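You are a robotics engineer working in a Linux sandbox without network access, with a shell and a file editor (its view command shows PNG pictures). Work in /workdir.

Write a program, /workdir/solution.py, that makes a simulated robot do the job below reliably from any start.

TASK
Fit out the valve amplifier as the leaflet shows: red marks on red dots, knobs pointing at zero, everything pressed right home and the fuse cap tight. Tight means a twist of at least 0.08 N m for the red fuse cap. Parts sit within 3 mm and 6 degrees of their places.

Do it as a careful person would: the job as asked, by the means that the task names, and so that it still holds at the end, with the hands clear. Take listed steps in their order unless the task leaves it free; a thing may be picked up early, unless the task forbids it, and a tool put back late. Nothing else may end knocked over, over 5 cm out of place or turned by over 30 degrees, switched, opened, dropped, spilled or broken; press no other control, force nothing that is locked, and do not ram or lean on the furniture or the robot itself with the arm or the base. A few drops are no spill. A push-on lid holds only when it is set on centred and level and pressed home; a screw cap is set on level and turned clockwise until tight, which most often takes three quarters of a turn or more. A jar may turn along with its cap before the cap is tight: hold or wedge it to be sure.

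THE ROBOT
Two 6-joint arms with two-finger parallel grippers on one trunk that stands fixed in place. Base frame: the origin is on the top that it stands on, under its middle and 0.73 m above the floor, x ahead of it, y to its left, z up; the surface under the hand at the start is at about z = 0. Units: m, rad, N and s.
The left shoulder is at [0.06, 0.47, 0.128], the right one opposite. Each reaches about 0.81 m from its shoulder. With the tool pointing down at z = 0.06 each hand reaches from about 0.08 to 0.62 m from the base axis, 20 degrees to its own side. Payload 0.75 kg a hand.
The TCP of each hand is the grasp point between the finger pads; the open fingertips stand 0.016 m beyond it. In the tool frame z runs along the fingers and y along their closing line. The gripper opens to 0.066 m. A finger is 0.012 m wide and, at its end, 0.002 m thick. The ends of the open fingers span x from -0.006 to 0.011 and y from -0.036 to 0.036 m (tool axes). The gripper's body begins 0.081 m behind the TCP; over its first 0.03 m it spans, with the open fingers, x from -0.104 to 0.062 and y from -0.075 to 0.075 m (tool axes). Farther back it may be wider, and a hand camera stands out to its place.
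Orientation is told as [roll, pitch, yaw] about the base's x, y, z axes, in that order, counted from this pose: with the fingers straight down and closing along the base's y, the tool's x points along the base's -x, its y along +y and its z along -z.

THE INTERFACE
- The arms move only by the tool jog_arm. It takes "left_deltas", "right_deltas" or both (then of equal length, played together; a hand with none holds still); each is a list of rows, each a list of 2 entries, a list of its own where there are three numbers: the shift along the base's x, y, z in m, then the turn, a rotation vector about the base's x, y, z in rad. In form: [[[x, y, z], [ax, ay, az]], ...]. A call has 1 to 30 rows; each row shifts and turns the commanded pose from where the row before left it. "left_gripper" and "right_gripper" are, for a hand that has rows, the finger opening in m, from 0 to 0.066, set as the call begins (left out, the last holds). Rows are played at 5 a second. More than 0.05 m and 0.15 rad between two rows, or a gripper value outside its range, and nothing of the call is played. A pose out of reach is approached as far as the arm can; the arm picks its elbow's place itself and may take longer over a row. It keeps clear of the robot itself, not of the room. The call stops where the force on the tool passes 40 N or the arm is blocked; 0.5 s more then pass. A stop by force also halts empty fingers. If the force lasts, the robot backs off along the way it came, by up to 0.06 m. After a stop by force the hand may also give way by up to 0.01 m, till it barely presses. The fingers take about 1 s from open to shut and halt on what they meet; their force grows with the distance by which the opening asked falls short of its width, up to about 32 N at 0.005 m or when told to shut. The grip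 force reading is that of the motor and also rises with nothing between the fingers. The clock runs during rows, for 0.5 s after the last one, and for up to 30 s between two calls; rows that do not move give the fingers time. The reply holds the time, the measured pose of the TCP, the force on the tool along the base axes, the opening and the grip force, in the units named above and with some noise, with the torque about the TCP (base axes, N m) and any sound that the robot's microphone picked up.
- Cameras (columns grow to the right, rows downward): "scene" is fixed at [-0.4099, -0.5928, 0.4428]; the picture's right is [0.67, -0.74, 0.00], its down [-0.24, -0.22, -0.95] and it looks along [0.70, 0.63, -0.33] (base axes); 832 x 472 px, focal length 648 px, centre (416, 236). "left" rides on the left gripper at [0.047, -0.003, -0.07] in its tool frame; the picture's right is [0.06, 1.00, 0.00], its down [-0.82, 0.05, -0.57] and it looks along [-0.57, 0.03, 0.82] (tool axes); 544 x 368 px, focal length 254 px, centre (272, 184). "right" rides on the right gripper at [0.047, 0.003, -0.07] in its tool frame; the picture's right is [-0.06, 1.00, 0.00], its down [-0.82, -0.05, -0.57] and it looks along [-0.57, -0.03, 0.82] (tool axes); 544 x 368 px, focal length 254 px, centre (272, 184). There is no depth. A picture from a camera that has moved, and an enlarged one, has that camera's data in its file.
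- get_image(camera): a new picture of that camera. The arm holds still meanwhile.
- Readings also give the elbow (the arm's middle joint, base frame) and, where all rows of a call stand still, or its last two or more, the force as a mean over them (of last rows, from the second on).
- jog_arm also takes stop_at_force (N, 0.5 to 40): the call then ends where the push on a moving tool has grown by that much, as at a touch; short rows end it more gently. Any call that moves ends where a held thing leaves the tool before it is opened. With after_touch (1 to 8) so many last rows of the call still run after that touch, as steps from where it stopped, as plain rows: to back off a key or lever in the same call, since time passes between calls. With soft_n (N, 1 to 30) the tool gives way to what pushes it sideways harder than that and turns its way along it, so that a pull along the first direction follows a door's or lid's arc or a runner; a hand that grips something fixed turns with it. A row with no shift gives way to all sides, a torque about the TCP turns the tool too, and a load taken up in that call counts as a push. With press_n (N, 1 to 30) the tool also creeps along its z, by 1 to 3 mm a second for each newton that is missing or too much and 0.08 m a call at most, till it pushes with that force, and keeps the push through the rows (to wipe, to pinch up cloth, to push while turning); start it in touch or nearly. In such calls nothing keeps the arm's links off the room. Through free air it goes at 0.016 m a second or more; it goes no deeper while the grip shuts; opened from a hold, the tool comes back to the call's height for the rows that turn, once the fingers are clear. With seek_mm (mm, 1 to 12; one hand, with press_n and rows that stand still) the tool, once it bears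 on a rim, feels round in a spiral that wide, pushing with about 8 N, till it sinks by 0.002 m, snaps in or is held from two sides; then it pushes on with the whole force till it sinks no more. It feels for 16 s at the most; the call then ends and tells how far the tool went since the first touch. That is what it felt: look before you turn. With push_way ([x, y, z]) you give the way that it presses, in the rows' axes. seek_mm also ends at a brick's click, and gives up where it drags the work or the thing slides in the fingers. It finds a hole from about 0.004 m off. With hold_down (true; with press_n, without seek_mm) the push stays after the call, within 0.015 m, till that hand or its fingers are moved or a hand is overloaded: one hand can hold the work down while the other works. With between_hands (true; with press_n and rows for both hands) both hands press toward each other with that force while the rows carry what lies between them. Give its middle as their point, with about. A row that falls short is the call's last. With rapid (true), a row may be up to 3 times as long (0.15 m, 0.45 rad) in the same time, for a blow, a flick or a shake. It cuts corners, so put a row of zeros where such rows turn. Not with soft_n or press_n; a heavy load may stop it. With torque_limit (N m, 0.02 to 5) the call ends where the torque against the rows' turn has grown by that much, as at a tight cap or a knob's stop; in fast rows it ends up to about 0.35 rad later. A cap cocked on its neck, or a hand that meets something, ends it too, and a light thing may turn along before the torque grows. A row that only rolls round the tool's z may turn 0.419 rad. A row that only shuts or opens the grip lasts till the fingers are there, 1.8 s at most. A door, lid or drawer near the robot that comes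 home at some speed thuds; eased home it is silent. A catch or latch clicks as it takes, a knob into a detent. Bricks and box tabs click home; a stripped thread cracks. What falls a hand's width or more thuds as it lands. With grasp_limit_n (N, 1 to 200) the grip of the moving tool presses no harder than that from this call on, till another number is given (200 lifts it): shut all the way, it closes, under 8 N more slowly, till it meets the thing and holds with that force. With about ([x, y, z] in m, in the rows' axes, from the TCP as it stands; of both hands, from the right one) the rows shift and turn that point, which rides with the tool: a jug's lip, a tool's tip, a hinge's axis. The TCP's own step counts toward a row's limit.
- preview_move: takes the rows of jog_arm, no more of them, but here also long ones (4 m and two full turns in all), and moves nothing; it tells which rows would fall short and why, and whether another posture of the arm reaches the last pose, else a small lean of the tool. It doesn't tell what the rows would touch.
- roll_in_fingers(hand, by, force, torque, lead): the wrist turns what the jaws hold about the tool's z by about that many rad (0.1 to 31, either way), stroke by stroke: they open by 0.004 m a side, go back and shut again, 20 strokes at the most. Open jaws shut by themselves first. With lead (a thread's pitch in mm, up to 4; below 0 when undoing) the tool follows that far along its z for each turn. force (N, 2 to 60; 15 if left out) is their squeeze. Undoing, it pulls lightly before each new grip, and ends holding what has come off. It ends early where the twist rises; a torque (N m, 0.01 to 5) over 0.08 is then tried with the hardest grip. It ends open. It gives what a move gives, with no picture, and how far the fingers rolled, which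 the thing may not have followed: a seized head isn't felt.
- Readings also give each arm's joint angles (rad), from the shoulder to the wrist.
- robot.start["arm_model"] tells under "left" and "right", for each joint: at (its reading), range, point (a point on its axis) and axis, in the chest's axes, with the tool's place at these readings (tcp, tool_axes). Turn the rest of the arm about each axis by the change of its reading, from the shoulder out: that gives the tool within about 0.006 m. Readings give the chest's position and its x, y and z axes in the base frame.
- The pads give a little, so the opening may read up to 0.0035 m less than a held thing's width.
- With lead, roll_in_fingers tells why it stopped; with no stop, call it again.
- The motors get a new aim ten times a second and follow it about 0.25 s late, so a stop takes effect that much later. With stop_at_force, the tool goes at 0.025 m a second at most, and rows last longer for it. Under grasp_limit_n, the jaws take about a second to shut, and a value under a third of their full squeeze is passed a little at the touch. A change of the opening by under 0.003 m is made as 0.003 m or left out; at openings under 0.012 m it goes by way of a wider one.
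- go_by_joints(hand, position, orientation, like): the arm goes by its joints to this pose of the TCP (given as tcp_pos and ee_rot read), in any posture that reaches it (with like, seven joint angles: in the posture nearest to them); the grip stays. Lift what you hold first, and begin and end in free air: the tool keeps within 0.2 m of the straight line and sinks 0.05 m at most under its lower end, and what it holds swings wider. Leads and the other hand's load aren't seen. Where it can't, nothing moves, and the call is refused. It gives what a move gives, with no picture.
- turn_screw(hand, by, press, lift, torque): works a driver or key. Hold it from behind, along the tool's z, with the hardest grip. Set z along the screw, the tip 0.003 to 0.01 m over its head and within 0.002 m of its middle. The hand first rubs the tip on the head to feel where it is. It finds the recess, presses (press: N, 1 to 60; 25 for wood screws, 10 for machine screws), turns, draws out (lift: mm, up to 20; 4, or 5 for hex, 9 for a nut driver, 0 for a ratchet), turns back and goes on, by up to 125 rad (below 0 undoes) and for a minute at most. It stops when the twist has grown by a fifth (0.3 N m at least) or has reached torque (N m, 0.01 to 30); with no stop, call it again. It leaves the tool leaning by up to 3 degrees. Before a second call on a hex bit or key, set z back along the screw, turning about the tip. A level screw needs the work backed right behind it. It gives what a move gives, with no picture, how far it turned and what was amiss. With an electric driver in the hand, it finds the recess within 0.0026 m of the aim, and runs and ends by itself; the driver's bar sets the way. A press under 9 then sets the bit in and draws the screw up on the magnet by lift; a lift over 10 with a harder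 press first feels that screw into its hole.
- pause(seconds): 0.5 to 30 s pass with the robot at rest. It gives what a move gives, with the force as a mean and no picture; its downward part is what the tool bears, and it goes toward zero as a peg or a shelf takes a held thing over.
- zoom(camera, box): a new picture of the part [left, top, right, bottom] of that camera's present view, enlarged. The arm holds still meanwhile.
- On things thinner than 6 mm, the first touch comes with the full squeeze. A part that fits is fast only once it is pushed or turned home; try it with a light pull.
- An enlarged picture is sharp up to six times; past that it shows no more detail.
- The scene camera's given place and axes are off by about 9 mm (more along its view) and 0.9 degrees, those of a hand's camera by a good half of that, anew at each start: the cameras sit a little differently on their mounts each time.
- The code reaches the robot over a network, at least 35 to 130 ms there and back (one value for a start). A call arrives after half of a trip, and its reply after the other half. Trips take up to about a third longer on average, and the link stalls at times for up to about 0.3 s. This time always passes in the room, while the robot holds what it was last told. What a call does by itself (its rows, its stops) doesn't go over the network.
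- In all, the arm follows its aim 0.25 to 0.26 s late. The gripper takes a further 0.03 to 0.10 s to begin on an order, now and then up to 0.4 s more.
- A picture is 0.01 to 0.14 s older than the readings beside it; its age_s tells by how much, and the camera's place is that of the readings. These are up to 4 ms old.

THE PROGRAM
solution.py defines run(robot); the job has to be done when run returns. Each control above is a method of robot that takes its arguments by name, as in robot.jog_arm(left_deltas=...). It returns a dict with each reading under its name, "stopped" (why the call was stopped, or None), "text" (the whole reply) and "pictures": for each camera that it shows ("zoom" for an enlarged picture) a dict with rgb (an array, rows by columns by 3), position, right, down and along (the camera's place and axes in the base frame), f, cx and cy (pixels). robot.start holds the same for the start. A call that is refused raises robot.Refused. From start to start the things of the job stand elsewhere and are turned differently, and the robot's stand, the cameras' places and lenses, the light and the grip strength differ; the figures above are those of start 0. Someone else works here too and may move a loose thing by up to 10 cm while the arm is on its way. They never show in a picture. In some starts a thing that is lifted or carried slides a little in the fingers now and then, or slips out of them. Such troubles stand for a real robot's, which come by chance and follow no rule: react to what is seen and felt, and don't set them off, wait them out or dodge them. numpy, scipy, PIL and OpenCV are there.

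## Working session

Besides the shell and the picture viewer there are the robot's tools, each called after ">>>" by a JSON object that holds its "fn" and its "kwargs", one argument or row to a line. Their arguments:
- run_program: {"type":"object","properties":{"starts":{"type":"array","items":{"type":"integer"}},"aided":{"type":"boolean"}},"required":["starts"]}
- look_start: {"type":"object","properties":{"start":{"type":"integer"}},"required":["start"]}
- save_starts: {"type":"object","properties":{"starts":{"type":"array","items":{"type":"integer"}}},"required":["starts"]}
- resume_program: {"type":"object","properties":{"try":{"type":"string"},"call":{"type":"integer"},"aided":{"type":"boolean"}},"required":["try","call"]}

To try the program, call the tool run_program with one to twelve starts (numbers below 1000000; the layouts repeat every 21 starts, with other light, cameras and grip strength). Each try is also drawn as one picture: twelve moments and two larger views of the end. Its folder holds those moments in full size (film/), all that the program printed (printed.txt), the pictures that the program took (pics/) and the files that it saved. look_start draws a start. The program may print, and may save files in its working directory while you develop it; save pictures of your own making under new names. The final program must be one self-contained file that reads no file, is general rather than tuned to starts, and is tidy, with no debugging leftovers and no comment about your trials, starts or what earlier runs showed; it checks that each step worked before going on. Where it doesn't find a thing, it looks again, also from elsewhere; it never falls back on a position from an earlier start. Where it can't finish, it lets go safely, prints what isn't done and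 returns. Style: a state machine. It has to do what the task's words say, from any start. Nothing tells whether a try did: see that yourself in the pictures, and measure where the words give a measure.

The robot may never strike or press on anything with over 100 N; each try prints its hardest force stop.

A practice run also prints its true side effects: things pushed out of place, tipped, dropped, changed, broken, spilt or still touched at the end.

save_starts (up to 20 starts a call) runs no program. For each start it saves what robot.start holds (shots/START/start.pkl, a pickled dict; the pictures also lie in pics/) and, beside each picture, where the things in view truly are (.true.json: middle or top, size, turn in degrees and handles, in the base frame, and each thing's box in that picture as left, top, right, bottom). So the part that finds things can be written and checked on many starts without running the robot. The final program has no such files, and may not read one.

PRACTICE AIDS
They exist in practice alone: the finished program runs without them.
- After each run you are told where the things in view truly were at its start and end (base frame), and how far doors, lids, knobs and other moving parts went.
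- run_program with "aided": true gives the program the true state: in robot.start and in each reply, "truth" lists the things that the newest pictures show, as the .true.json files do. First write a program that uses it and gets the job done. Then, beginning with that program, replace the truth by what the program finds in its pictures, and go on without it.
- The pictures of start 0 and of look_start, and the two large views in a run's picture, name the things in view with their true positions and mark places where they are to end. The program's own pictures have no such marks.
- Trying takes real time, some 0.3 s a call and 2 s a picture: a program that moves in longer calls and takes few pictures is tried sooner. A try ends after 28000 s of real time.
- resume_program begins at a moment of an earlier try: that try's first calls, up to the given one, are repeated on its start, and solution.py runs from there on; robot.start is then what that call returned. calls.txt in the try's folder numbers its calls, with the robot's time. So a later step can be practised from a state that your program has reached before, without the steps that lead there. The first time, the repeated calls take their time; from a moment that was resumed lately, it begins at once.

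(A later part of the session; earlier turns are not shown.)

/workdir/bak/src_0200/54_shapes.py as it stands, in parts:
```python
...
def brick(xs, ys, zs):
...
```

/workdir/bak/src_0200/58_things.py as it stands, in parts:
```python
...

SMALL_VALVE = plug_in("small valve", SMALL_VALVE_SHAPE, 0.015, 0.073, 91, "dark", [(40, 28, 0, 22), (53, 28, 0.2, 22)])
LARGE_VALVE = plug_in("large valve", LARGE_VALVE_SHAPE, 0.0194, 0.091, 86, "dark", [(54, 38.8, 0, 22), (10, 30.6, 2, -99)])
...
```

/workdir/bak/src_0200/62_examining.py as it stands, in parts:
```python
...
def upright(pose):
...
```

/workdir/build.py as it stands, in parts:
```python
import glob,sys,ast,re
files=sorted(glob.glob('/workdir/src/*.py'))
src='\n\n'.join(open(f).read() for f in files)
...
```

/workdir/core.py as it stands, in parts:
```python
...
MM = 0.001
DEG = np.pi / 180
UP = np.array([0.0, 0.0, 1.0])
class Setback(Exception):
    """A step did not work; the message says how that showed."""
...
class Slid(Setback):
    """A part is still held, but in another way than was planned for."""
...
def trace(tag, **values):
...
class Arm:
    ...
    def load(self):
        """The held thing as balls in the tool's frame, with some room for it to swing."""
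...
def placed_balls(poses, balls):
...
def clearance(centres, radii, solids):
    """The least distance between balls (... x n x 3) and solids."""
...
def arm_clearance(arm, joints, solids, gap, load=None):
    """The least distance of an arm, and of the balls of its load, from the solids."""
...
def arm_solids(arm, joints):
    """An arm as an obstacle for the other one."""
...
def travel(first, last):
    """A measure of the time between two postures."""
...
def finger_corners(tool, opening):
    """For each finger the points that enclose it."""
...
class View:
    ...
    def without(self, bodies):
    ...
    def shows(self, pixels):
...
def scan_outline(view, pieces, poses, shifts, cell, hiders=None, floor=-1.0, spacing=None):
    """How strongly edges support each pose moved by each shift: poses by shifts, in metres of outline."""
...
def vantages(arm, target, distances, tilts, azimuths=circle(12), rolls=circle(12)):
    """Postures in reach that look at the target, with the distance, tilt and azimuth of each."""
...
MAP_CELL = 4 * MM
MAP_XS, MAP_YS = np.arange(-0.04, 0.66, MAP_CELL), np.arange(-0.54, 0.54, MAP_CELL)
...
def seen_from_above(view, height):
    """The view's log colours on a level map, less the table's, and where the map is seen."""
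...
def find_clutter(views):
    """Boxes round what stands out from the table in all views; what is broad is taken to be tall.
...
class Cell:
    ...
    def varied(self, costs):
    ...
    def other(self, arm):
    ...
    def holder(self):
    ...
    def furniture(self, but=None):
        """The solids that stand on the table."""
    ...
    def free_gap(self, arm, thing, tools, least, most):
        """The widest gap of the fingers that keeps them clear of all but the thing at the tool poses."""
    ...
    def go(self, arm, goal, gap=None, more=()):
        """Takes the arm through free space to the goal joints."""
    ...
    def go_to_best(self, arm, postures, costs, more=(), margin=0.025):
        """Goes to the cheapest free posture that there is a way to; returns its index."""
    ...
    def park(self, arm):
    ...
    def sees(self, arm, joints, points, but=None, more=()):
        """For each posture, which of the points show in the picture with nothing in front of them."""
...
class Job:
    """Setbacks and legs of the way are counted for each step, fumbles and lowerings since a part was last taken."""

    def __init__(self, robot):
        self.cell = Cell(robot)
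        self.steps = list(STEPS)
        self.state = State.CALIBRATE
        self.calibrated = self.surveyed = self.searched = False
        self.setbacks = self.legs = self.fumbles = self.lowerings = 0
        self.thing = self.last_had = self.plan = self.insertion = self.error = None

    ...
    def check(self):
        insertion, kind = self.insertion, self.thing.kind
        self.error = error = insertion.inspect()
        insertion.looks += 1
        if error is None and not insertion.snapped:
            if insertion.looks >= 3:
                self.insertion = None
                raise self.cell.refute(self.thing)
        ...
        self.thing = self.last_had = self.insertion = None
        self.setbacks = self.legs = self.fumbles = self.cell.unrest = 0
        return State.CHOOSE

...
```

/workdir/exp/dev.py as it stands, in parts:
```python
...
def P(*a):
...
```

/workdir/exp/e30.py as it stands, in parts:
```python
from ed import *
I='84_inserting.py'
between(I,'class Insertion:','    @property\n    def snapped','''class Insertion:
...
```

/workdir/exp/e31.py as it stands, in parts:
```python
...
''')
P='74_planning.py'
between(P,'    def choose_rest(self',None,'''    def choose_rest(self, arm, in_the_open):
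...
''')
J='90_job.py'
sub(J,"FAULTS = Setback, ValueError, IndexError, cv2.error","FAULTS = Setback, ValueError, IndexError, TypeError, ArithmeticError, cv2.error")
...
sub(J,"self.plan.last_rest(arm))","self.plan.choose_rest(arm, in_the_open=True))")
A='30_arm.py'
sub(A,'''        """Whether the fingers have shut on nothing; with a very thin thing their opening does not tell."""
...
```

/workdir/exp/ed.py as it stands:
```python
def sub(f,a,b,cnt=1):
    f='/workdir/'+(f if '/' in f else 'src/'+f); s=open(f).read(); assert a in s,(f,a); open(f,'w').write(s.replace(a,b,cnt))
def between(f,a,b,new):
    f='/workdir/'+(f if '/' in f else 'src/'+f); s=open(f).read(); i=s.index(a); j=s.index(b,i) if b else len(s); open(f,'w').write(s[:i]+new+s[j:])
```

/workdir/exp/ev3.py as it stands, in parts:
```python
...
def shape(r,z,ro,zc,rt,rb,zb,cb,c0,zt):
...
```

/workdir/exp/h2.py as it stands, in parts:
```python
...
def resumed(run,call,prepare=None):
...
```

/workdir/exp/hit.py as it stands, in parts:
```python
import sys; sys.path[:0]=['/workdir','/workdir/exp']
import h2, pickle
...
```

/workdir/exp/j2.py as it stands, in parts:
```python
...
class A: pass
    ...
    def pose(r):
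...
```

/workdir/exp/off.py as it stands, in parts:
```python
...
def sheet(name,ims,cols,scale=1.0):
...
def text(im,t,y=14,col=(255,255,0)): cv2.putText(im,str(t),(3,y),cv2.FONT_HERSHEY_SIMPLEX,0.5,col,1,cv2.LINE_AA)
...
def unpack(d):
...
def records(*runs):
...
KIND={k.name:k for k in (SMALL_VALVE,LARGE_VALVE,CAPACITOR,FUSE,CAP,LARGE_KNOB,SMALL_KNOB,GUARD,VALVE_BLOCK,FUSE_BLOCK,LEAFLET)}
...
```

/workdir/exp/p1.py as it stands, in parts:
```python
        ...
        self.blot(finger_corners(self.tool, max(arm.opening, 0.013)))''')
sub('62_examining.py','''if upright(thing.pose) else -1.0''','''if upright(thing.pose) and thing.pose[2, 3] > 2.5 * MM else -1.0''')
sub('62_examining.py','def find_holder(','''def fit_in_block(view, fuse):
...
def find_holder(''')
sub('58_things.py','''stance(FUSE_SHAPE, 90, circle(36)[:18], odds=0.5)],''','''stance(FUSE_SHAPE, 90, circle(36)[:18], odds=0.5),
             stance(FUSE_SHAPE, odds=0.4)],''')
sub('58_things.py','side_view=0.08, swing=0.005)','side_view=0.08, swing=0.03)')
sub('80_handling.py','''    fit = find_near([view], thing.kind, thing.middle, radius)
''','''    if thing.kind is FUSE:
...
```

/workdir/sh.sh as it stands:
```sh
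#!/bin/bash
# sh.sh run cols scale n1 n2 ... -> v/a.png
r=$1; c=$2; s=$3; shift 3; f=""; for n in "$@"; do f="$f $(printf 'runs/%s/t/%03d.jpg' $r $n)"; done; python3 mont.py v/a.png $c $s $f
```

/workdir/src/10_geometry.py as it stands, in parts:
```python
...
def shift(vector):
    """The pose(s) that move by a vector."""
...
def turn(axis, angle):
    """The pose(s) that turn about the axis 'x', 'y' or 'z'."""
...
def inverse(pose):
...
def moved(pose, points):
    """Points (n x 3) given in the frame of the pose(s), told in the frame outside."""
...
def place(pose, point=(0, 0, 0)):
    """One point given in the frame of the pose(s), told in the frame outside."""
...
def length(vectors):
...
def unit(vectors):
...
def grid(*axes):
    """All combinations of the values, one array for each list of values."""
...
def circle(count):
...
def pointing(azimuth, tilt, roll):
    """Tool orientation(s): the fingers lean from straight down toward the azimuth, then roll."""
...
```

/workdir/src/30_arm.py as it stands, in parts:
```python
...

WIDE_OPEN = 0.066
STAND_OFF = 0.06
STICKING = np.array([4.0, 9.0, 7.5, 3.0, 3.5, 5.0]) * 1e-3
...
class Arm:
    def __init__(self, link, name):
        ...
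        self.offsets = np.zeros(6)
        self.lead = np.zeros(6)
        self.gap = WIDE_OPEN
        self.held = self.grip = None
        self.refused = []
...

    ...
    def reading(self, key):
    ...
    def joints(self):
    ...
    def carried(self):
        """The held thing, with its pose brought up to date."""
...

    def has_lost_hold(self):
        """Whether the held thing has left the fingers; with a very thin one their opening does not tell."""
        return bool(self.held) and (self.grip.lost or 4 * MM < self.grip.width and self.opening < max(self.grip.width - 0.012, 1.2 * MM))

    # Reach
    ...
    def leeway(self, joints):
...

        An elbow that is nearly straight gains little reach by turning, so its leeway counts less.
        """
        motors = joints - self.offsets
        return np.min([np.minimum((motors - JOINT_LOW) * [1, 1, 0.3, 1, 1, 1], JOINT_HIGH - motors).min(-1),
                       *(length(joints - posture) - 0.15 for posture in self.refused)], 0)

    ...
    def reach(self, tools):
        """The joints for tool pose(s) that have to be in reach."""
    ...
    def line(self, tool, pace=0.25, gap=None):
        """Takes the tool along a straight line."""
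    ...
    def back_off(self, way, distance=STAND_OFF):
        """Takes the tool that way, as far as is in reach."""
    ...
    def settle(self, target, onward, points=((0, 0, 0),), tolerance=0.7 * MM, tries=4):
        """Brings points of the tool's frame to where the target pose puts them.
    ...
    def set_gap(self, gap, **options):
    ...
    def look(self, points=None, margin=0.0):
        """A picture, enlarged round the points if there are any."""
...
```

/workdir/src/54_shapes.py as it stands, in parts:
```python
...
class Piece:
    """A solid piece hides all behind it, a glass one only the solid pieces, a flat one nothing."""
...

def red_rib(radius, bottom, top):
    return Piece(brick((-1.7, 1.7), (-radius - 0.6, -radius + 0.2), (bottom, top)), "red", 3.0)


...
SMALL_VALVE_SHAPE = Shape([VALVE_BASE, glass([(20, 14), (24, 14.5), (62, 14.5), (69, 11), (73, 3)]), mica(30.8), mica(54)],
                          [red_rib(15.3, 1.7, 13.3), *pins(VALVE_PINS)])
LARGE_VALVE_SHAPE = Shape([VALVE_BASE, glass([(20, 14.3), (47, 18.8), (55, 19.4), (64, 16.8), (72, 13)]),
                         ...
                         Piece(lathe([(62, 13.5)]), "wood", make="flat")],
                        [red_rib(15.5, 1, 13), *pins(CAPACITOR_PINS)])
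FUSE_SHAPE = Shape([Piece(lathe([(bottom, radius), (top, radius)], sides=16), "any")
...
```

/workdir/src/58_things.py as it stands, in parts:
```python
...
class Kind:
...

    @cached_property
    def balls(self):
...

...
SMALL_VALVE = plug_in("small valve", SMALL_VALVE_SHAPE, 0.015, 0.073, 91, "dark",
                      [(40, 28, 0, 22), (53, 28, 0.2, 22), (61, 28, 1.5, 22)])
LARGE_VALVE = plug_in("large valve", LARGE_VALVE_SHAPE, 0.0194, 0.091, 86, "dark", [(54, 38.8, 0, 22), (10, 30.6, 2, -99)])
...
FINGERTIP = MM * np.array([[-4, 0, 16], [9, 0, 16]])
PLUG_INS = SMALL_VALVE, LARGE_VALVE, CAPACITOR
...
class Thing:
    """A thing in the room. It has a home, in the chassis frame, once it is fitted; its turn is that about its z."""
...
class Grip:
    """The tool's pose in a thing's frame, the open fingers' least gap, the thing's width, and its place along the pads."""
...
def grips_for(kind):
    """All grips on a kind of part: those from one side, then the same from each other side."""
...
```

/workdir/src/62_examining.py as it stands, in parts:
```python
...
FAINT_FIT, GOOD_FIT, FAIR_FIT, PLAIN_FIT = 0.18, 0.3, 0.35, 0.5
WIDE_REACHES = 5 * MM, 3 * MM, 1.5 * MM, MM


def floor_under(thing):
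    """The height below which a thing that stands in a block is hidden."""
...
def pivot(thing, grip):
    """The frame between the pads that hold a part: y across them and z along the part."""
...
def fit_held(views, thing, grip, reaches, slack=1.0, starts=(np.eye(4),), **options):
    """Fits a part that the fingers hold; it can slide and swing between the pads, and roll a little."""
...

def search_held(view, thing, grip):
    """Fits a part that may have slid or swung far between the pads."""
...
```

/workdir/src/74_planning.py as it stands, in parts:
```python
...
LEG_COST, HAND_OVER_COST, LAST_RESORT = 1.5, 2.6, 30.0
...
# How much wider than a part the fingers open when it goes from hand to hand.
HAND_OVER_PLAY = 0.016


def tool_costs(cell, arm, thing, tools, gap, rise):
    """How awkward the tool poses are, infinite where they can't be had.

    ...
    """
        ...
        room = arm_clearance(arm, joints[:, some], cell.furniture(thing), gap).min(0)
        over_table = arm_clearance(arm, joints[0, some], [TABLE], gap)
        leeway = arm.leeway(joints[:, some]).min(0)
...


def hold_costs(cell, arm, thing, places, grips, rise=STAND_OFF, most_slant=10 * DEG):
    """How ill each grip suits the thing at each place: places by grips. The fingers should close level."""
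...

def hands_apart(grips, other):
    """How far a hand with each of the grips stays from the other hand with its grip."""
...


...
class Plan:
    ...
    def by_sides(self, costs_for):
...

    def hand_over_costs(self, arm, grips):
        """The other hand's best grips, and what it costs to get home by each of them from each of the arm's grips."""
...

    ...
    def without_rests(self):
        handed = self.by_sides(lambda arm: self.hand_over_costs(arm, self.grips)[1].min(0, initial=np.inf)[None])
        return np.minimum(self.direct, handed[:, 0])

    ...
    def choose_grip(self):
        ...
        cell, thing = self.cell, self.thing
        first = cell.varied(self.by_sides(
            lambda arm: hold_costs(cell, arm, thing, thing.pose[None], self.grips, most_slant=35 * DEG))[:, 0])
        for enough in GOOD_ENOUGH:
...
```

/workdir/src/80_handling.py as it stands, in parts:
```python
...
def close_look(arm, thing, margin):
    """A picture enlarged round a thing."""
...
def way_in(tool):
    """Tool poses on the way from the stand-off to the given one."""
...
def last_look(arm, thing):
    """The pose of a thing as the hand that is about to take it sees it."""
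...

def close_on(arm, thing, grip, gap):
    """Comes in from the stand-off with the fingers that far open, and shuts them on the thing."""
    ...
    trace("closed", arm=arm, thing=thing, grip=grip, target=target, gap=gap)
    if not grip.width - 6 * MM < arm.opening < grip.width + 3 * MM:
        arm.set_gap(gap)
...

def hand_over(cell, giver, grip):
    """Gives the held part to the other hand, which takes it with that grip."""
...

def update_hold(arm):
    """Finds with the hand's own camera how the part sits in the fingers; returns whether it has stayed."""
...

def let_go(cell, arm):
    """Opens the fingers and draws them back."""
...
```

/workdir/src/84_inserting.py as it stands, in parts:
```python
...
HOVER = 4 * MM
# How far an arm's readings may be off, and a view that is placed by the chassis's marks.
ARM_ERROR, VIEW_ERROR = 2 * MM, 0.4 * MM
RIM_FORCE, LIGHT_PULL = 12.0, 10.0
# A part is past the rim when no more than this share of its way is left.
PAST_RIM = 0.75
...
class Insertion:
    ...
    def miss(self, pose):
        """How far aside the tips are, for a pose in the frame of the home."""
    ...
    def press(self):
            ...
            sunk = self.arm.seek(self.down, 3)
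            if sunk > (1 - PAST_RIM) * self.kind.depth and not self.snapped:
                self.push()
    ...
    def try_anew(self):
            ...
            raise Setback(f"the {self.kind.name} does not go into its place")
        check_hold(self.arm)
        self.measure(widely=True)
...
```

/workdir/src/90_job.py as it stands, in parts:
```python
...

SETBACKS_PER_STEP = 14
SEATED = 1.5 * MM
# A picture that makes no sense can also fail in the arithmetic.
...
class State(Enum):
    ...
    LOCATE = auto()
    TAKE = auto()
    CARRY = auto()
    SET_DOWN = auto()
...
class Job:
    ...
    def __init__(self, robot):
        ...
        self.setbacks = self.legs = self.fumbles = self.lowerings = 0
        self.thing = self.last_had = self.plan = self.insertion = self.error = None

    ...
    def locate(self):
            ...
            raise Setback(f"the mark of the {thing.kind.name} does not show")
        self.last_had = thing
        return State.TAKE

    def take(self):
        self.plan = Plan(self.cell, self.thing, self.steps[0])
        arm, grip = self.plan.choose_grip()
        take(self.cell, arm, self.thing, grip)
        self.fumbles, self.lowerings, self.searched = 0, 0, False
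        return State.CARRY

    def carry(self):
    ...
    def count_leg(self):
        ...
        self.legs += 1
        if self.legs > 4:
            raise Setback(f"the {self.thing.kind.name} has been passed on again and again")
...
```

```bash
cd /workdir && cp -r src bak/src_0830 && python3 - <<'E'
import sys; sys.path.insert(0,'/workdir/exp')
from ed import *
# 1 rib
sub('54_shapes.py','''def red_rib(radius, bottom, top):
    return Piece(brick((-1.7, 1.7), (-radius - 0.6, -radius + 0.2), (bottom, top)), "red", 3.0)''','''def red_rib(bottom, top):
    return Piece(brick((-2.4, 2.4), (-15.85, -15.05), (bottom, top)), "red", 3.0)''')
sub('54_shapes.py','red_rib(15.3, 1.7, 13.3)','red_rib(1.7, 13.3)',2)
sub('54_shapes.py','red_rib(15.5, 1, 13)','red_rib(1, 13)')
# 7 thin grips
between('30_arm.py','    def has_lost_hold','    # Reach','''    def has_lost_hold(self):
        return bool(self.held) and (self.grip.lost or self.opening < max(self.grip.width - 0.012, EMPTY_GAP))

''')
sub('30_arm.py','WIDE_OPEN = 0.066\n','WIDE_OPEN, EMPTY_GAP = 0.066, 0.7 * MM\n')
sub('80_handling.py','if not grip.width - 6 * MM < arm.opening','if not max(grip.width - 6 * MM, EMPTY_GAP) < arm.opening')
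# 6 refused postures
sub('30_arm.py','''        An elbow that is nearly straight gains little reach by turning, so its leeway counts less.
''','''        An elbow that is nearly straight gains little reach by turning, so its leeway counts less.
        A refused posture is not chosen again, but the arm can still leave it.
''')
sub('30_arm.py','*(length(joints - posture) - 0.15 for posture in self.refused)], 0)','*(np.maximum(length(joints - posture) - 0.15, -0.01) for posture in self.refused)], 0)')
sub('30_arm.py','''                self.lead = np.zeros(6)
                raise Setback(f"the {self.name} arm was held up''','''                self.lead = np.zeros(6)
                self.refused += [] if reply["stopped"] else [self.joints]
                raise Setback(f"the {self.name} arm was held up''')
# 5 in-between checks
sub('74_planning.py','''        over_table = ''','''        tight = (room > 0) & (room < 0.02)
        on_the_way = np.linspace(joints[:1, some[tight]], joints[1:, some[tight]], 5)[1:-1]
        room[tight] = np.minimum(room[tight], arm_clearance(arm, on_the_way, cell.furniture(thing), gap).min((0, 1)))
        over_table = ''')
# 4 hand-over
between('74_planning.py','    def hand_over_costs','    @cached_property','''    def hand_over_costs(self, arm, grips, count=300, least=1.5 * MM):
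        """The other hand's best grips, and what it costs to get home by each of them from each of the arm's grips."""
        costs = self.direct[self.cell.arms.index(self.cell.other(arm))].ravel()
        best = np.argsort(costs)[:count * (self.thing.kind in PLUG_INS)]
        apart = np.reshape([hands_apart(grips, self.grips[index]) for index in best], (-1, len(grips)))
        table = HAND_OVER_COST + costs[best, None] + 3 * np.maximum(1 - apart / (6 * MM), 0)
        return [self.grips[index] for index in best], np.where(apart > least, table, np.inf)

''')
sub('74_planning.py','self.hand_over_costs(arm, self.grips)[1]','self.hand_over_costs(arm, self.grips, 20, 5 * MM)[1]')
# 8 seek
sub('84_inserting.py','''            if sunk > (1 - PAST_RIM) * self.kind.depth and not self.snapped:''','''            if sunk > (1 - PAST_RIM) * self.kind.depth and self.miss(self.reckoned) < 5 * MM and not self.snapped:''')
# 3 search in the hand
between('62_examining.py','def search_held',None,'''def search_held(views, thing, grip):
    """Fits a part that may have slid or swung far between the pads; a fit counts for more if more of it shows."""
    frame, cell = pivot(thing, grip), 2 * MM
    poses = frame @ turn("y", DEG * np.arange(-120, 121, 5)) @ inverse(frame) @ thing.pose
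    along, aside = grid(np.arange(-14, 15) * cell, np.arange(-9, 10) * cell)
    shifts = np.outer(along, frame[:3, 2]) + np.outer(aside, frame[:3, 0])
    scores = sum(scan_outline(view, thing.kind.shape.body, poses, shifts, cell, spacing=thing.kind.size / 30) for view in views)
    best = scores.max(1)
    peaks = [index for index in np.argsort(-best) if best[index] == best[max(index - 2, 0):index + 3].max()][:5]
    fits = [fit_held(views, Thing(thing.kind, guess), replace(grip, pose=inverse(guess) @ thing.pose @ grip.pose),
                     WIDE_REACHES, play=ARM_ERROR * np.eye(3))
            for guess in shift(shifts[scores[peaks].argmax(1)]) @ poses[peaks]]
    return max(fits, key=lambda fit: fit.score * fit.amount.sum() ** 0.35)
''')
sub('62_examining.py','WIDE_REACHES = 5 * MM, 3 * MM, 1.5 * MM, MM\n','''WIDE_REACHES = 5 * MM, 3 * MM, 1.5 * MM, MM
# How far an arm's readings may be off, and a view that is placed by the chassis's marks.
ARM_ERROR, VIEW_ERROR = 2 * MM, 0.4 * MM
''')
sub('84_inserting.py','''# How far an arm's readings may be off, and a view that is placed by the chassis's marks.
ARM_ERROR, VIEW_ERROR = 2 * MM, 0.4 * MM
''','')
between('80_handling.py','def update_hold','def let_go','''def look_from_aside(cell, holder):
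    """A view of a held part from the other hand's camera, which then goes back to where it was."""
    arm, thing = cell.other(holder), holder.carried()
    before, points = arm.joints, moved(thing.pose, thing.kind.balls[:, :3])
    joints, far, *_ = vantages(arm, thing.middle, thing.kind.size + np.array([0.13, 0.2, 0.28]), DEG * np.array([20, 45, 70]))
    shown = cell.sees(arm, joints, points[::len(points) // 12 + 1], more=arm_solids(holder, holder.joints)).mean(1)
    cell.go_to_best(arm, joints, 0.1 * travel(before, joints) + far - 3 * shown)
    view = close_look(arm, thing, 0.04).without(finger_corners(holder.tool, holder.opening))
    cell.go(arm, before)
    return view


def update_hold(cell, arm):
    """Finds how the part sits in the fingers; returns whether it has stayed.

    The hand's own camera looks, and the other one too if the part is far from where it was.
    """
    thing = arm.carried()
    if arm.has_lost_hold():
        raise Setback(f"the {thing.kind.name} slipped out of the fingers")
    view = close_look(arm, thing, 0.01)
    fit = fit_held([view], thing, arm.grip, (2.5 * MM, 1.5 * MM, MM), slack=0.1)
    slid = fit_held([view], thing, arm.grip, WIDE_REACHES)
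    trace("slid", score=slid.score, kept=fit.score)
    if slid.score > fit.score + 0.08:
        fit = slid
    tool, expected = arm.tool, thing.pose
    if fit.score < PLAIN_FIT:
        views = [arm.look()]
        if fit.score < GOOD_FIT:
            with suppress(NoWay):
                views.append(look_from_aside(cell, arm))
        swung = search_held(views, Thing(thing.kind, expected), arm.grip)
        stayed = fit_held(views, Thing(thing.kind, fit.pose), arm.grip, (1.5 * MM, MM), slack=0.1)
        trace("swung", views=views, thing=thing, fit=swung, stayed=stayed.score)
        if swung.score > stayed.score + 0.12:
            fit = swung
    trace("held", view=view, thing=thing, fit=fit, arm=arm)
    if fit.score < GOOD_FIT:
        return True
    arm.grip.pose = inverse(fit.pose) @ tool
    corners = thing.kind.shape.corners
    return length(moved(fit.pose, corners) - moved(expected, corners)).max() < 8 * MM


def check_hold(cell, arm):
    if not update_hold(cell, arm):
        raise Slid(f"the {arm.held.kind.name} has slid in the fingers")


''')
import re
for f in ('80_handling.py','84_inserting.py','86_screwing.py','90_job.py'):
    p='/workdir/src/'+f; s=open(p).read()
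    s=re.sub(r'(update_hold|check_hold)\((arm|giver|taker)\)',r'\1(cell, \2)',s); s=s.replace('check_hold(self.arm)','check_hold(self.cell, self.arm)'); open(p,'w').write(s)
# 2 drawing clear
between('80_handling.py','def close_on','def hand_over','''def come_before(cell, arm, thing, grip):
    """Brings the open hand to the stand-off of a grip on a thing at rest, and has a last look from there."""
    cell.park(cell.other(arm))
    for _ in range(3):
        stand_off = way_in(thing.pose @ grip.pose)[:1]
        cell.go(arm, arm.reach(stand_off)[0], cell.free_gap(arm, thing, stand_off, grip.gap, WIDE_OPEN))
        expected, thing.pose = thing.pose, last_look(arm, thing)
        if length(place(thing.pose) - place(expected)) < 6 * MM:
            break


def come_in(arm, target, gap, play):
    """Comes in from the stand-off with the fingers that far open; the play is what they have to spare."""
    onward = target[:3, 2]
    arm.set_gap(gap)
    arm.line(shift(-onward * 0.03) @ target)
    arm.settle(shift(-onward * 0.03) @ target, onward, tolerance=play / 6, tries=2)
    arm.line(target, 0.15)
    arm.settle(target, onward, tolerance=1.2 * MM, tries=2)


def close_on(arm, thing, grip, gap):
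    """Comes in with the fingers that far open, and shuts them on the thing."""
    come_in(arm, thing.pose @ grip.pose, gap, gap - grip.width)
    arm.set_gap(0.0)
    trace("closed", arm=arm, thing=thing, grip=grip, target=thing.pose @ grip.pose, gap=gap)
    if not max(grip.width - 6 * MM, EMPTY_GAP) < arm.opening < grip.width + 3 * MM:
        arm.set_gap(gap)
        raise Setback(f"the fingers did not close on the {thing.kind.name}")
    arm.held, arm.grip = thing, replace(grip, pose=inverse(thing.pose) @ arm.tool)


def take(cell, arm, thing, grip):
    """Takes hold of a thing at rest and lifts it."""
    come_before(cell, arm, thing, grip)
    close_on(arm, thing, grip, cell.free_gap(arm, thing, way_in(thing.pose @ grip.pose), grip.gap, grip.width + 0.024))
    arm.back_off(UP)
    update_hold(cell, arm)


def draw_clear(cell, arm, thing, hook, draw):
    """Sets one finger behind a lying part and draws it over the table."""
    come_before(cell, arm, thing, hook)
    come_in(arm, thing.pose @ hook.pose, hook.gap, 6 * MM)
    arm.line(shift(draw + UP * 2 * MM) @ thing.pose @ hook.pose, 0.08)
    trace("drawn", force=arm.reading("wrist_force"), miss=(place(arm.tool) - place(shift(draw) @ thing.pose @ hook.pose)).round(4))
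    thing.pose, thing.turn_known = shift(draw) @ thing.pose, False
    arm.back_off(unit(UP - 3 * draw))


''')
sub('74_planning.py','''def hands_apart(''','''def taking_costs(cell, arm, thing, pose):
    """How ill each grip suits for taking the part from where it rests."""
    return hold_costs(cell, arm, thing, pose[None], grips_for(thing.kind), most_slant=35 * DEG)


def hooks(thing, way):
    """Grips in which one of the open fingers is just behind the flank of a lying part, to draw it that way."""
    hold = thing.kind.holds[0]
    gap, radius = hold.width * MM + 0.012, hold.width * MM / 2 + 2 * MM
    rise, tilt, roll = grid(DEG * np.array([0, 15, 30, 42]), DEG * np.arange(-45, 46, 15), circle(2))
    tips = thing.middle + np.outer(radius * np.sin(rise), UP) + np.outer(gap / 2 - radius * np.cos(rise), way)
    tools = shift(tips) @ pointing(np.arctan2(way[0], -way[1]), tilt, roll) @ shift(-FINGERTIP.mean(0))
    return [Grip(inverse(thing.pose) @ tool, gap, cost) for tool, cost in zip(tools, 2 * rise + 2 * tilt ** 2)]


def choose_draw(cell, thing):
    """The arm, the hook and the shift for a lying part that is too hemmed in to be taken; None if there is no need or no way."""
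    def awkwardness(pose):
        return min(taking_costs(cell, arm, thing, pose).min() for arm in cell.arms)

    if thing.kind not in PLUG_INS or upright(thing.pose) or thing.perched or awkwardness(thing.pose) < HEMMED_IN:
        return None
    options = []
    for draw in np.outer([-DRAW, DRAW], unit(np.cross(UP, thing.pose[:3, 2]))):
        poses, grips = np.array([thing.pose, shift(draw) @ thing.pose]), hooks(thing, unit(draw))
        room = clearance(*placed_balls(poses[1:], thing.kind.balls), cell.furniture(thing))[0]
        if room > 0 and awkwardness(poses[1]) < HEMMED_IN:
            for arm in cell.arms:
                costs = cell.varied(hold_costs(cell, arm, thing, poses, grips).sum(0))
                options.append((costs.min(), (arm, grips[costs.argmin()], draw)))
    cost, choice = min(options, key=lambda option: option[0], default=(np.inf, None))
    trace("draw", cost=cost, options=[round(float(option[0]), 1) for option in options])
    return choice if np.isfinite(cost) else None


def hands_apart(''')
sub('74_planning.py','''HAND_OVER_PLAY = 0.016
''','''HAND_OVER_PLAY = 0.016
# A lying part is drawn aside by so much if every grip on it costs so much.
DRAW, HEMMED_IN = 0.028, 3.5
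''')
sub('74_planning.py','''        first = cell.varied(self.by_sides(
            lambda arm: hold_costs(cell, arm, thing, thing.pose[None], self.grips, most_slant=35 * DEG))[:, 0])''','''        first = cell.varied(self.by_sides(lambda arm: taking_costs(cell, arm, thing, thing.pose))[:, 0])''')
sub('58_things.py','[(40, 28, 0, 22), (53, 28, 0.2, 22), (61, 28, 1.5, 22)]','[(40, 28, 0, 22), (53, 28, 0.2, 22)]')
sub('90_job.py','    TAKE = auto()\n','    DRAW_CLEAR = auto()\n    TAKE = auto()\n')
sub('90_job.py','''        self.last_had = thing
        return State.TAKE
''','''        self.last_had = thing
        self.drawing = choose_draw(cell, thing) if self.legs < MOST_LEGS - 1 else None
        return State.DRAW_CLEAR if self.drawing else State.TAKE

    def draw_clear(self):
        arm, hook, draw = self.drawing
        self.legs += 1
        draw_clear(self.cell, arm, self.thing, hook, draw)
        return State.LOCATE
''')
sub('90_job.py','self.thing = self.last_had = self.plan = self.insertion = self.error = None','self.thing = self.last_had = self.drawing = self.plan = self.insertion = self.error = None')
sub('90_job.py','if self.legs > 4:','if self.legs > MOST_LEGS:')
sub('90_job.py','SETBACKS_PER_STEP = 14\n','SETBACKS_PER_STEP, MOST_LEGS = 14, 4\n')
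E
python3 build.py && grep -n "update_hold\|check_hold" src/*.py | cut -c1-150; ls runs/037_start93/cp | sort -n | sed -n 20,34p | tr '\n' ' '
```

```text
3197 lines
src/80_handling.py:163:    update_hold(cell, arm)
src/80_handling.py:182:    check_hold(cell, giver)
src/80_handling.py:194:    update_hold(cell, taker)
src/80_handling.py:209:def update_hold(cell, arm):
src/80_handling.py:242:def check_hold(cell, arm):
src/80_handling.py:243:    if not update_hold(cell, arm):
src/80_handling.py:276:    check_hold(cell, arm)
src/80_handling.py:292:        height = lower() if update_hold(cell, arm) else np.inf
src/84_inserting.py:178:        check_hold(cell, arm)
src/84_inserting.py:233:        check_hold(self.cell, self.arm)
219.pkl 223.pkl 261.pkl 273.pkl 279.pkl 282.pkl 288.pkl 292.pkl 298.pkl 302.pkl 308.pkl 312.pkl 316.pkl 359.pkl 364.pkl 
```

```bash
cd /workdir && python3 - <<'E'
import sys; sys.path.insert(0,'/workdir/exp')
from ed import *
sub('90_job.py','if self.legs < MOST_LEGS - 1 else None','if self.draws < 2 + self.setbacks else None')
sub('90_job.py','''        self.legs += 1
        draw_clear(''','''        self.draws += 1
        draw_clear(''')
sub('90_job.py','if self.legs > MOST_LEGS:','if self.legs > 4:')
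sub('90_job.py','SETBACKS_PER_STEP, MOST_LEGS = 14, 4\n','SETBACKS_PER_STEP = 14\n')
sub('90_job.py','self.setbacks = self.legs = self.fumbles = self.lowerings = 0','self.setbacks = self.legs = self.draws = self.fumbles = self.lowerings = 0')
sub('90_job.py','self.setbacks = self.legs = self.fumbles = self.cell.unrest = 0','self.setbacks = self.legs = self.draws = self.fumbles = self.cell.unrest = 0')
sub('90_job.py','"""Setbacks and legs of the way are counted','"""Setbacks, legs of the way and draws are counted')
E
python3 build.py && ls runs/037_start93/cp | sort -n | tr '\n' ' ' | cut -c1-200; cat > solution.py <<'E'
import sys; sys.path[:0]=['/workdir','/workdir/exp']
import h2
def prep(j):
    j.draws=0; j.state=h2.State.LOCATE; j.steps=j.steps[:1]
def run(robot): h2.resumed('037_start93',165,prep)(robot)
E
python3 - <<'E'
import sys; sys.path[:0]=['/workdir','/workdir/exp']
from h2 import *
import core
core.trace=lambda t,**k: print(t,{a:b for a,b in k.items() if a in('cost','options')})
for c in (173,195):
    j=pickle.load(open('/workdir/runs/037_start93/cp/%d.pkl'%c,'rb')); t=time.time()
    r=choose_draw(j.cell,j.thing); print(j.state, r and (r[0].name,r[1].cost,r[2],place(j.thing.pose@r[1].pose,FINGERTIP.mean(0))),time.time()-t)
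E
```

```text
3197 lines
0.pkl 74.pkl 114.pkl 119.pkl 128.pkl 140.pkl 143.pkl 161.pkl 163.pkl 165.pkl 173.pkl 182.pkl 186.pkl 189.pkl 195.pkl 199.pkl 205.pkl 209.pkl 215.pkl 219.pkl 223.pkl 261.pkl 273.pkl 279.pkl 282.pkl 288
draw {'cost': inf, 'options': []}
State.DRAW_CLEAR None 0.2659788131713867
draw {'cost': inf, 'options': []}
State.FIND_CHASSIS None 0.14595460891723633
```

```bash
cd /workdir && python3 - <<'E'
import sys; sys.path[:0]=['/workdir','/workdir/exp']
from h2 import *
import core
np.set_printoptions(precision=3,suppress=True,linewidth=200)
core.trace=lambda t,**k: None
j=pickle.load(open('/workdir/runs/037_start93/cp/173.pkl','rb')); cell,thing=j.cell,j.thing
print(thing.middle,thing.pose[:3,2],[(t.kind.name,t.middle) for t in cell.things]); print([(place(s.pose),s.half) for s in cell.clutter if length(place(s.pose)-thing.middle)<0.15])
for d in (-0.04,-0.028,-0.02,-0.01,0,0.01,0.02,0.028,0.04):
    draw=d*unit(np.cross(UP, thing.pose[:3, 2])); P=shift(draw)@thing.pose
    print(d,draw,clearance(*placed_balls(P[None], thing.kind.balls), cell.furniture(thing)),[taking_costs(cell,a,thing,P).min() for a in cell.arms])
E
```

```text
[0.272 0.352 0.017] [ 0.987  0.162 -0.008] [('leaflet', array([0.58 , 0.042, 0.135])), ('guard', array([ 0.388, -0.277,  0.03 ])), ('valve block', array([0.308, 0.271, 0.014])), ('fuse block', array([ 0.239, -0.164,  0.009])), ('capacitor', array([0.427, 0.287, 0.019])), ('fuse cap', array([ 0.239, -0.223,  0.011])), ('large knob', array([0.146, 0.205, 0.012])), ('small knob', array([ 0.218, -0.039,  0.009])), ('small valve', array([0.393, 0.14 , 0.08 ])), ('small valve', array([0.272, 0.352, 0.017])), ('large valve', array([0.341, 0.239, 0.06 ])), ('fuse', array([ 0.239, -0.164,  0.02 ]))]
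[(array([0.272, 0.42 , 0.   ]), (np.float64(0.016139958381652834), np.float64(0.03127219581604004), 0.035))]
-0.04 [ 0.006 -0.039 -0.   ] [-0.009] [np.float64(inf), np.float64(inf)]
-0.028 [ 0.005 -0.028 -0.   ] [-0.01] [np.float64(inf), np.float64(inf)]
-0.02 [ 0.003 -0.02  -0.   ] [-0.01] [np.float64(inf), np.float64(inf)]
-0.01 [ 0.002 -0.01  -0.   ] [-0.008] [np.float64(inf), np.float64(inf)]
0 [-0.  0.  0.] [-0.003] [np.float64(inf), np.float64(inf)]
0.01 [-0.002  0.01   0.   ] [0.005] [np.float64(5.627889180884878), np.float64(inf)]
0.02 [-0.003  0.02   0.   ] [-0.004] [np.float64(inf), np.float64(inf)]
0.028 [-0.005  0.028  0.   ] [-0.008] [np.float64(inf), np.float64(inf)]
0.04 [-0.006  0.039  0.   ] [-0.012] [np.float64(inf), np.float64(inf)]
```

```bash
cd /workdir && grep survey runs/037_start93/log.txt | cut -c1-260; ./sh.sh 037_start93 3 0.8 1 2 3 4 5 6; sed -n 1,145p src/64_finding.py
```

```text
[114|213] survey 1 12 leaflet 3; guard 4; valve block 6; fuse block 3; capacitor 3; fuse cap 3; large knob 5; small knob 4; small valve 3; small valve 4; large valve 3; fuse 3 clutter 13
[261|456] survey 39 50 leaflet 6; guard 3; valve block 4; fuse block 4; capacitor 3; fuse cap 3; large knob 4; small knob 4; small valve 428; large valve 3; fuse 4 clutter 11
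[359|595] survey 63 75 leaflet 4; guard 3; valve block 5; fuse block 4; capacitor 2; fuse cap 3; large knob 9; small knob 4; small valve 112; large valve 130; fuse 4 clutter 7
# ------------------------------------------------------------------------------------------------
# Finding things anywhere on the table: spots of the right colour and size, then fits of the shape
# ------------------------------------------------------------------------------------------------

MAP_CELL = 4 * MM
MAP_XS, MAP_YS = np.arange(-0.04, 0.66, MAP_CELL), np.arange(-0.54, 0.54, MAP_CELL)
# What there is to find, look-alikes together. The leaflet leans on a board at the table's far side.
INVENTORY = [(LEAFLET,), (GUARD,), (VALVE_BLOCK,), (FUSE_BLOCK,), (CAPACITOR,), (CAP,),
             (LARGE_KNOB, SMALL_KNOB), (SMALL_VALVE, SMALL_VALVE, LARGE_VALVE), (FUSE,)]
FAR_SIDE = np.array([[0.6, y, 0] for y in (0.05, -0.15, 0.25)])


def seen_from_above(view, height):
    """The view's log colours on a level map, less the table's, and where the map is seen."""
    pixels = view.project(plane(MAP_XS, MAP_YS, height))
    logs, shown = sample(view.logs(1.2), pixels), view.shows_well(pixels)
    table = np.median(logs[shown], axis=0) if shown.any() else 0
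    return (logs - table) * shown[..., None], np.float32(shown)


def likely_spots(views, look, radius, height, count):
    """The points at that height round which a patch of that radius has the look most."""
    total, weight = 0.0, 0.5
    for view in views:
        logs, shown = seen_from_above(view, height)
        channel = logs @ np.float32(LOOKS[look])
        (inner, cover), (outer, wide_cover) = ([cv2.GaussianBlur(image, (0, 0), share * radius / MAP_CELL)
                                                for image in (channel, shown)] for share in (0.6, 1.6))
        total = total + inner - cover * outer / (wide_cover + 1e-6)
        weight = weight + cover
    response = total / weight
    peaks = (response == cv2.dilate(response, np.ones((int(radius / MAP_CELL) * 2 + 3,) * 2))) & (response > 0.05)
    return plane(MAP_XS, MAP_YS, height)[peaks][np.argsort(-response[peaks])[:count]]


def shares_shown(views, thing):
    points = moved(thing.pose, thing.kind.balls[:, :3])
    return np.array([view.shows_well(view.project(points)).mean() for view in views])


def best_views(views, thing):
    """The views that show most of a thing."""
    shares = shares_shown(views, thing)
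    ranks = shares - 0.3 * np.array([length(place(view.pose) - thing.middle) for view in views])
    count, least = (len(views), 0.02) if thing.kind is LEAFLET else (3, max(0.6 * shares.max(), 0.1))
    return [views[index] for index in np.argsort(-ranks)[:count] if shares[index] > least]


def rescored(views, kind, fit, odds=1.0):
    """The fit, scored in each view by itself, since the views do not quite agree. It counts less if half hidden."""
    thing = Thing(kind, fit.pose)
    if fit.score <= FAINT_FIT or kind is LEAFLET:
        return fit
    fits = [fit_resting([view], thing, (2.5 * MM, 1.5 * MM), 2 * MM) for view in views]
    score = np.average([each.score for each in fits], weights=[each.amount.sum() + 1e-9 for each in fits])
    return Fit(fit.pose, score * odds * min(0.4 + shares_shown(views, thing).max(), 1))


def candidates(views, bare_views, kind, things, earlier):
    """Yields fits of a kind of thing wherever there may be one: where one was, in a block, or at a likely spot."""
    for thing in earlier:
        if thing.kind is kind:
            near = best_views(views if floor_under(thing) > 0 else bare_views, thing)
            yield rescored(near, kind, fit_resting(near, thing, WIDE_REACHES[:3])) if near else Fit(thing.pose, FAIR_FIT)
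    guesses = []
    for rest in kind.stances:
        if rest.floor > 0:
            guesses += [(0, hole, rest, 4 * MM, views) for hole in holes_for(kind, things)]
        else:
            height, count = place(rest.pose, kind.shape.middle)[2], int(np.clip(1.2 / kind.size, 4, 26))
            spots = FAR_SIDE if kind is LEAFLET else likely_spots(bare_views, *kind.spot, height, count)
            guesses += [(rank, spot, rest, 0.008 + kind.size / 4, bare_views) for rank, spot in enumerate(spots)]
    for _, point, rest, radius, usable in sorted(guesses, key=lambda guess: guess[0]):
        near = best_views(usable, Thing(kind, on_table(*point[:2], 0) @ rest.pose))
        if near:
            yield rescored(near, kind, find_near(near, kind, point, radius, [rest], max(2.5 * MM, radius / 12)), rest.odds)


def identify(kinds, finder, refuted):
    """Finds one thing, with its score, for each of some kinds that may look alike, each at a place of its own.

    finder(kind) yields fits. A fit counts less where a close look has refuted such a thing.
    """
    places, options = [], {}
    for kind in dict.fromkeys(kinds):
        for fit in finder(kind):
            middle = Thing(kind, fit.pose).middle
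            fit.score *= 0.6 ** sum(wrong.kind is kind and length(wrong.middle - middle) < kind.size / 3 for wrong in refuted)
            index = next((i for i, other in enumerate(places) if length(other - middle) < kind.size / 3), len(places))
            places += [middle] * (index == len(places))
            options[kind, index] = max(options.get((kind, index), fit), fit, key=lambda option: option.score)
            if len(kinds) == 1 and kind is not LEAFLET and fit.score > PLAIN_FIT:
                break
    fits = [[options.get((kind, index), Fit(None)) for index in range(len(places))] for kind in kinds]
    scores = np.reshape([[fit.score for fit in row] for row in fits], (len(kinds), len(places)))
    trace("identify", kinds=kinds, scores=scores, places=places)
    return [(Thing(kinds[row], fits[row][column].pose), scores[row, column])
            for row, column in zip(*linear_sum_assignment(scores, True))]


def disc_on_map(breadth):
    return cv2.getStructuringElement(cv2.MORPH_ELLIPSE, (round(breadth / MAP_CELL),) * 2)


def find_clutter(views):
    """Boxes round what stands out from the table in all views; what is broad is taken to be tall.

    What is dark right beside the things that the views leave out is their shadow.
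    """
    maps = [seen_from_above(view, 0.008) for view in views]
    count = sum(shown for _, shown in maps)
    sunny = cv2.erode(np.uint8(count > 0), disc_on_map(0.044)) > 0
    votes = 0
    for logs, shown in maps:
        grey = logs.mean(-1).clip(min=-0.3)
        blurred, cover = (cv2.GaussianBlur(image, (0, 0), 0.03 / MAP_CELL) for image in (grey, shown))
        light = np.maximum(logs.max(-1) - 0.15, grey - blurred / (cover + 1e-6))
        votes = votes + shown * ((light > 0.2) | (logs.min(-1) < -0.65) & sunny)
    occupied, solids = np.uint8(votes > 0.6 * count), []
    for breadth, height in ((0.012, 0.035), (0.06, 0.15)):
        patches = cv2.morphologyEx(occupied, cv2.MORPH_OPEN, disc_on_map(breadth), borderValue=0)
        for contour in cv2.findContours(patches, cv2.RETR_EXTERNAL, cv2.CHAIN_APPROX_SIMPLE)[0]:
            middle, sides, angle = cv2.minAreaRect(contour)
            x, y = np.array([MAP_XS[0], MAP_YS[0]]) + MAP_CELL * np.array(middle)
            solids.append(Solid(on_table(x, y, angle * DEG), (*(MAP_CELL * (np.array(sides) + 1) / 2), height)))
    return solids


def take_stock(views, known, earlier, refuted):
    """The things that the views show beside the known ones, and boxes round whatever else is there.

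    A part that shows but faintly is listed too, since it gets a close look before it is taken.
    """
    things, bare_views = list(known), views
    for group in INVENTORY:
        kinds = list(group)
        for thing in known:
            if thing.kind in kinds:
                kinds.remove(thing.kind)
        finder = partial(candidates, views, bare_views, things=things, earlier=earlier)
        found = identify(kinds, finder, refuted) if kinds else []
        plain = [solid.corners for thing, score in found if score >= FAIR_FIT for solid in thing.solids]
        bare_views = [view.without(plain) for view in bare_views]
        things += [thing for thing, score in found if score >= (FAINT_FIT if thing.kind.holds else FAIR_FIT)]
    return things, find_clutter(bare_views)
```

View /workdir/v/a.png

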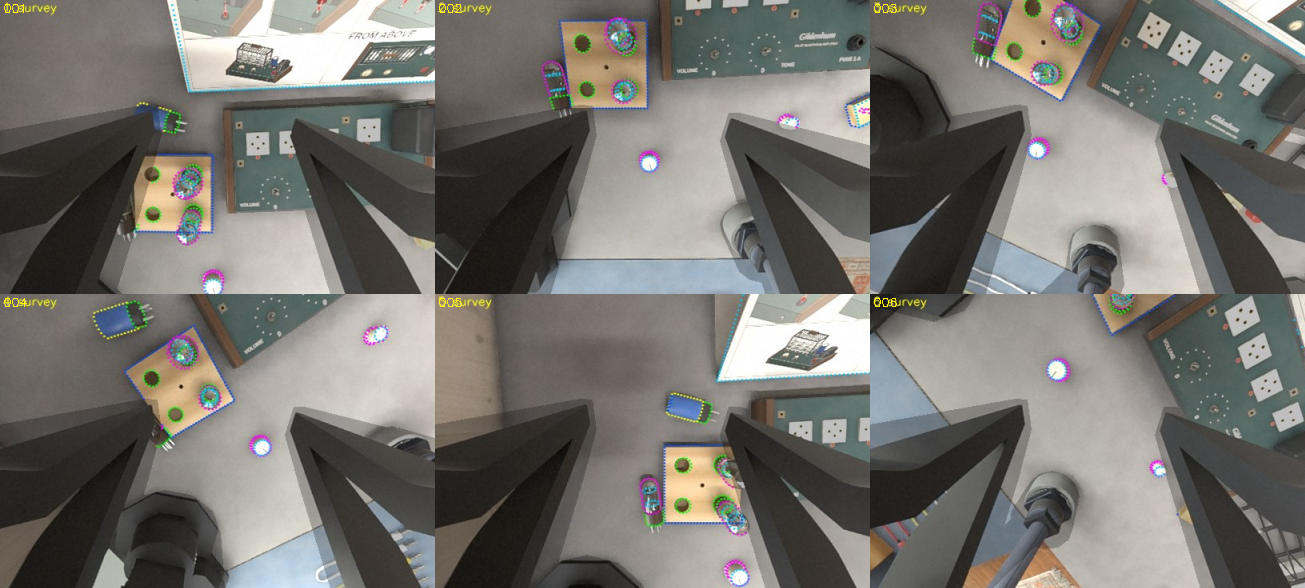

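```bash
cd /workdir/exp && cat > cl1.py <<'E'
from off import *
import core,os; core.trace=lambda *a,**k:None
def recs(f):
    with open(f,'rb') as h:
        while True:
            try: yield pickle.load(h)
            except EOFError: return
out=[]
for f in sorted(glob.glob('/workdir/runs/03[37]_start*/records.pkl')):
    for d in recs(f):
        if d['tag']=='survey':
            out.append(dict(run=f.split('/')[3],views=d['views'],things=d['things'],truth=d['truth'],chassis=d['chassis'])); break
    pickle.dump(out[-1],open('/tmp/sv_%s.pkl'%out[-1]['run'],'wb')); out[-1]=out[-1]['run']
print(out)
E
python3 cl1.py; grep -n "KIND" off.py | head -3; cat > cl2.py <<'E'
from off import *
import core,os; core.trace=lambda *a,**k:None
ims=[]
for f in sorted(glob.glob('/tmp/sv_*.pkl'))[int(sys.argv[1]):int(sys.argv[2])]:
    d=pickle.load(open(f,'rb')); things=[Thing(KIND[k],p) for k,p,h in d['things']]
    views=[unpack(v).without([s.corners for t in things for s in t.solids]) for v in d['views']]
    S=find_clutter(views)
    maps=[seen_from_above(v,0.008) for v in views]; cnt=sum(s for _,s in maps); mean=sum(l for l,_ in maps)/(cnt[...,None]+1e-6)
    im=np.clip(140*np.exp(mean)*(cnt>0)[...,None],0,255).astype(np.uint8); im=np.ascontiguousarray(cv2.resize(im,None,fx=2,fy=2))
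    for s in S:
        x,y,z=s.half; c=moved(s.pose,[[x,y,0],[-x,y,0],[-x,-y,0],[x,-y,0]])
        px=((c[:,:2]-[MAP_XS[0],MAP_YS[0]])/MAP_CELL*2).astype(np.int32); cv2.polylines(im,[px],True,(255,0,0) if z>0.1 else (255,255,0))
    im=np.ascontiguousarray(np.rot90(im)[:,::-1]); text(im,d['run'][4:]); ims.append(im)
sheet('a.png',ims,4,0.72)
E
python3 cl2.py 0 22
```

```text
['033_start84', '033_start85', '033_start86', '033_start87', '033_start88', '033_start89', '033_start90', '033_start91', '033_start92', '033_start95', '037_start100', '037_start101', '037_start102', '037_start103', '037_start104', '037_start105', '037_start93', '037_start94', '037_start96', '037_start97', '037_start98', '037_start99']
54:KIND={k.name:k for k in (SMALL_VALVE,LARGE_VALVE,CAPACITOR,FUSE,CAP,LARGE_KNOB,SMALL_KNOB,GUARD,VALVE_BLOCK,FUSE_BLOCK,LEAFLET)}
```

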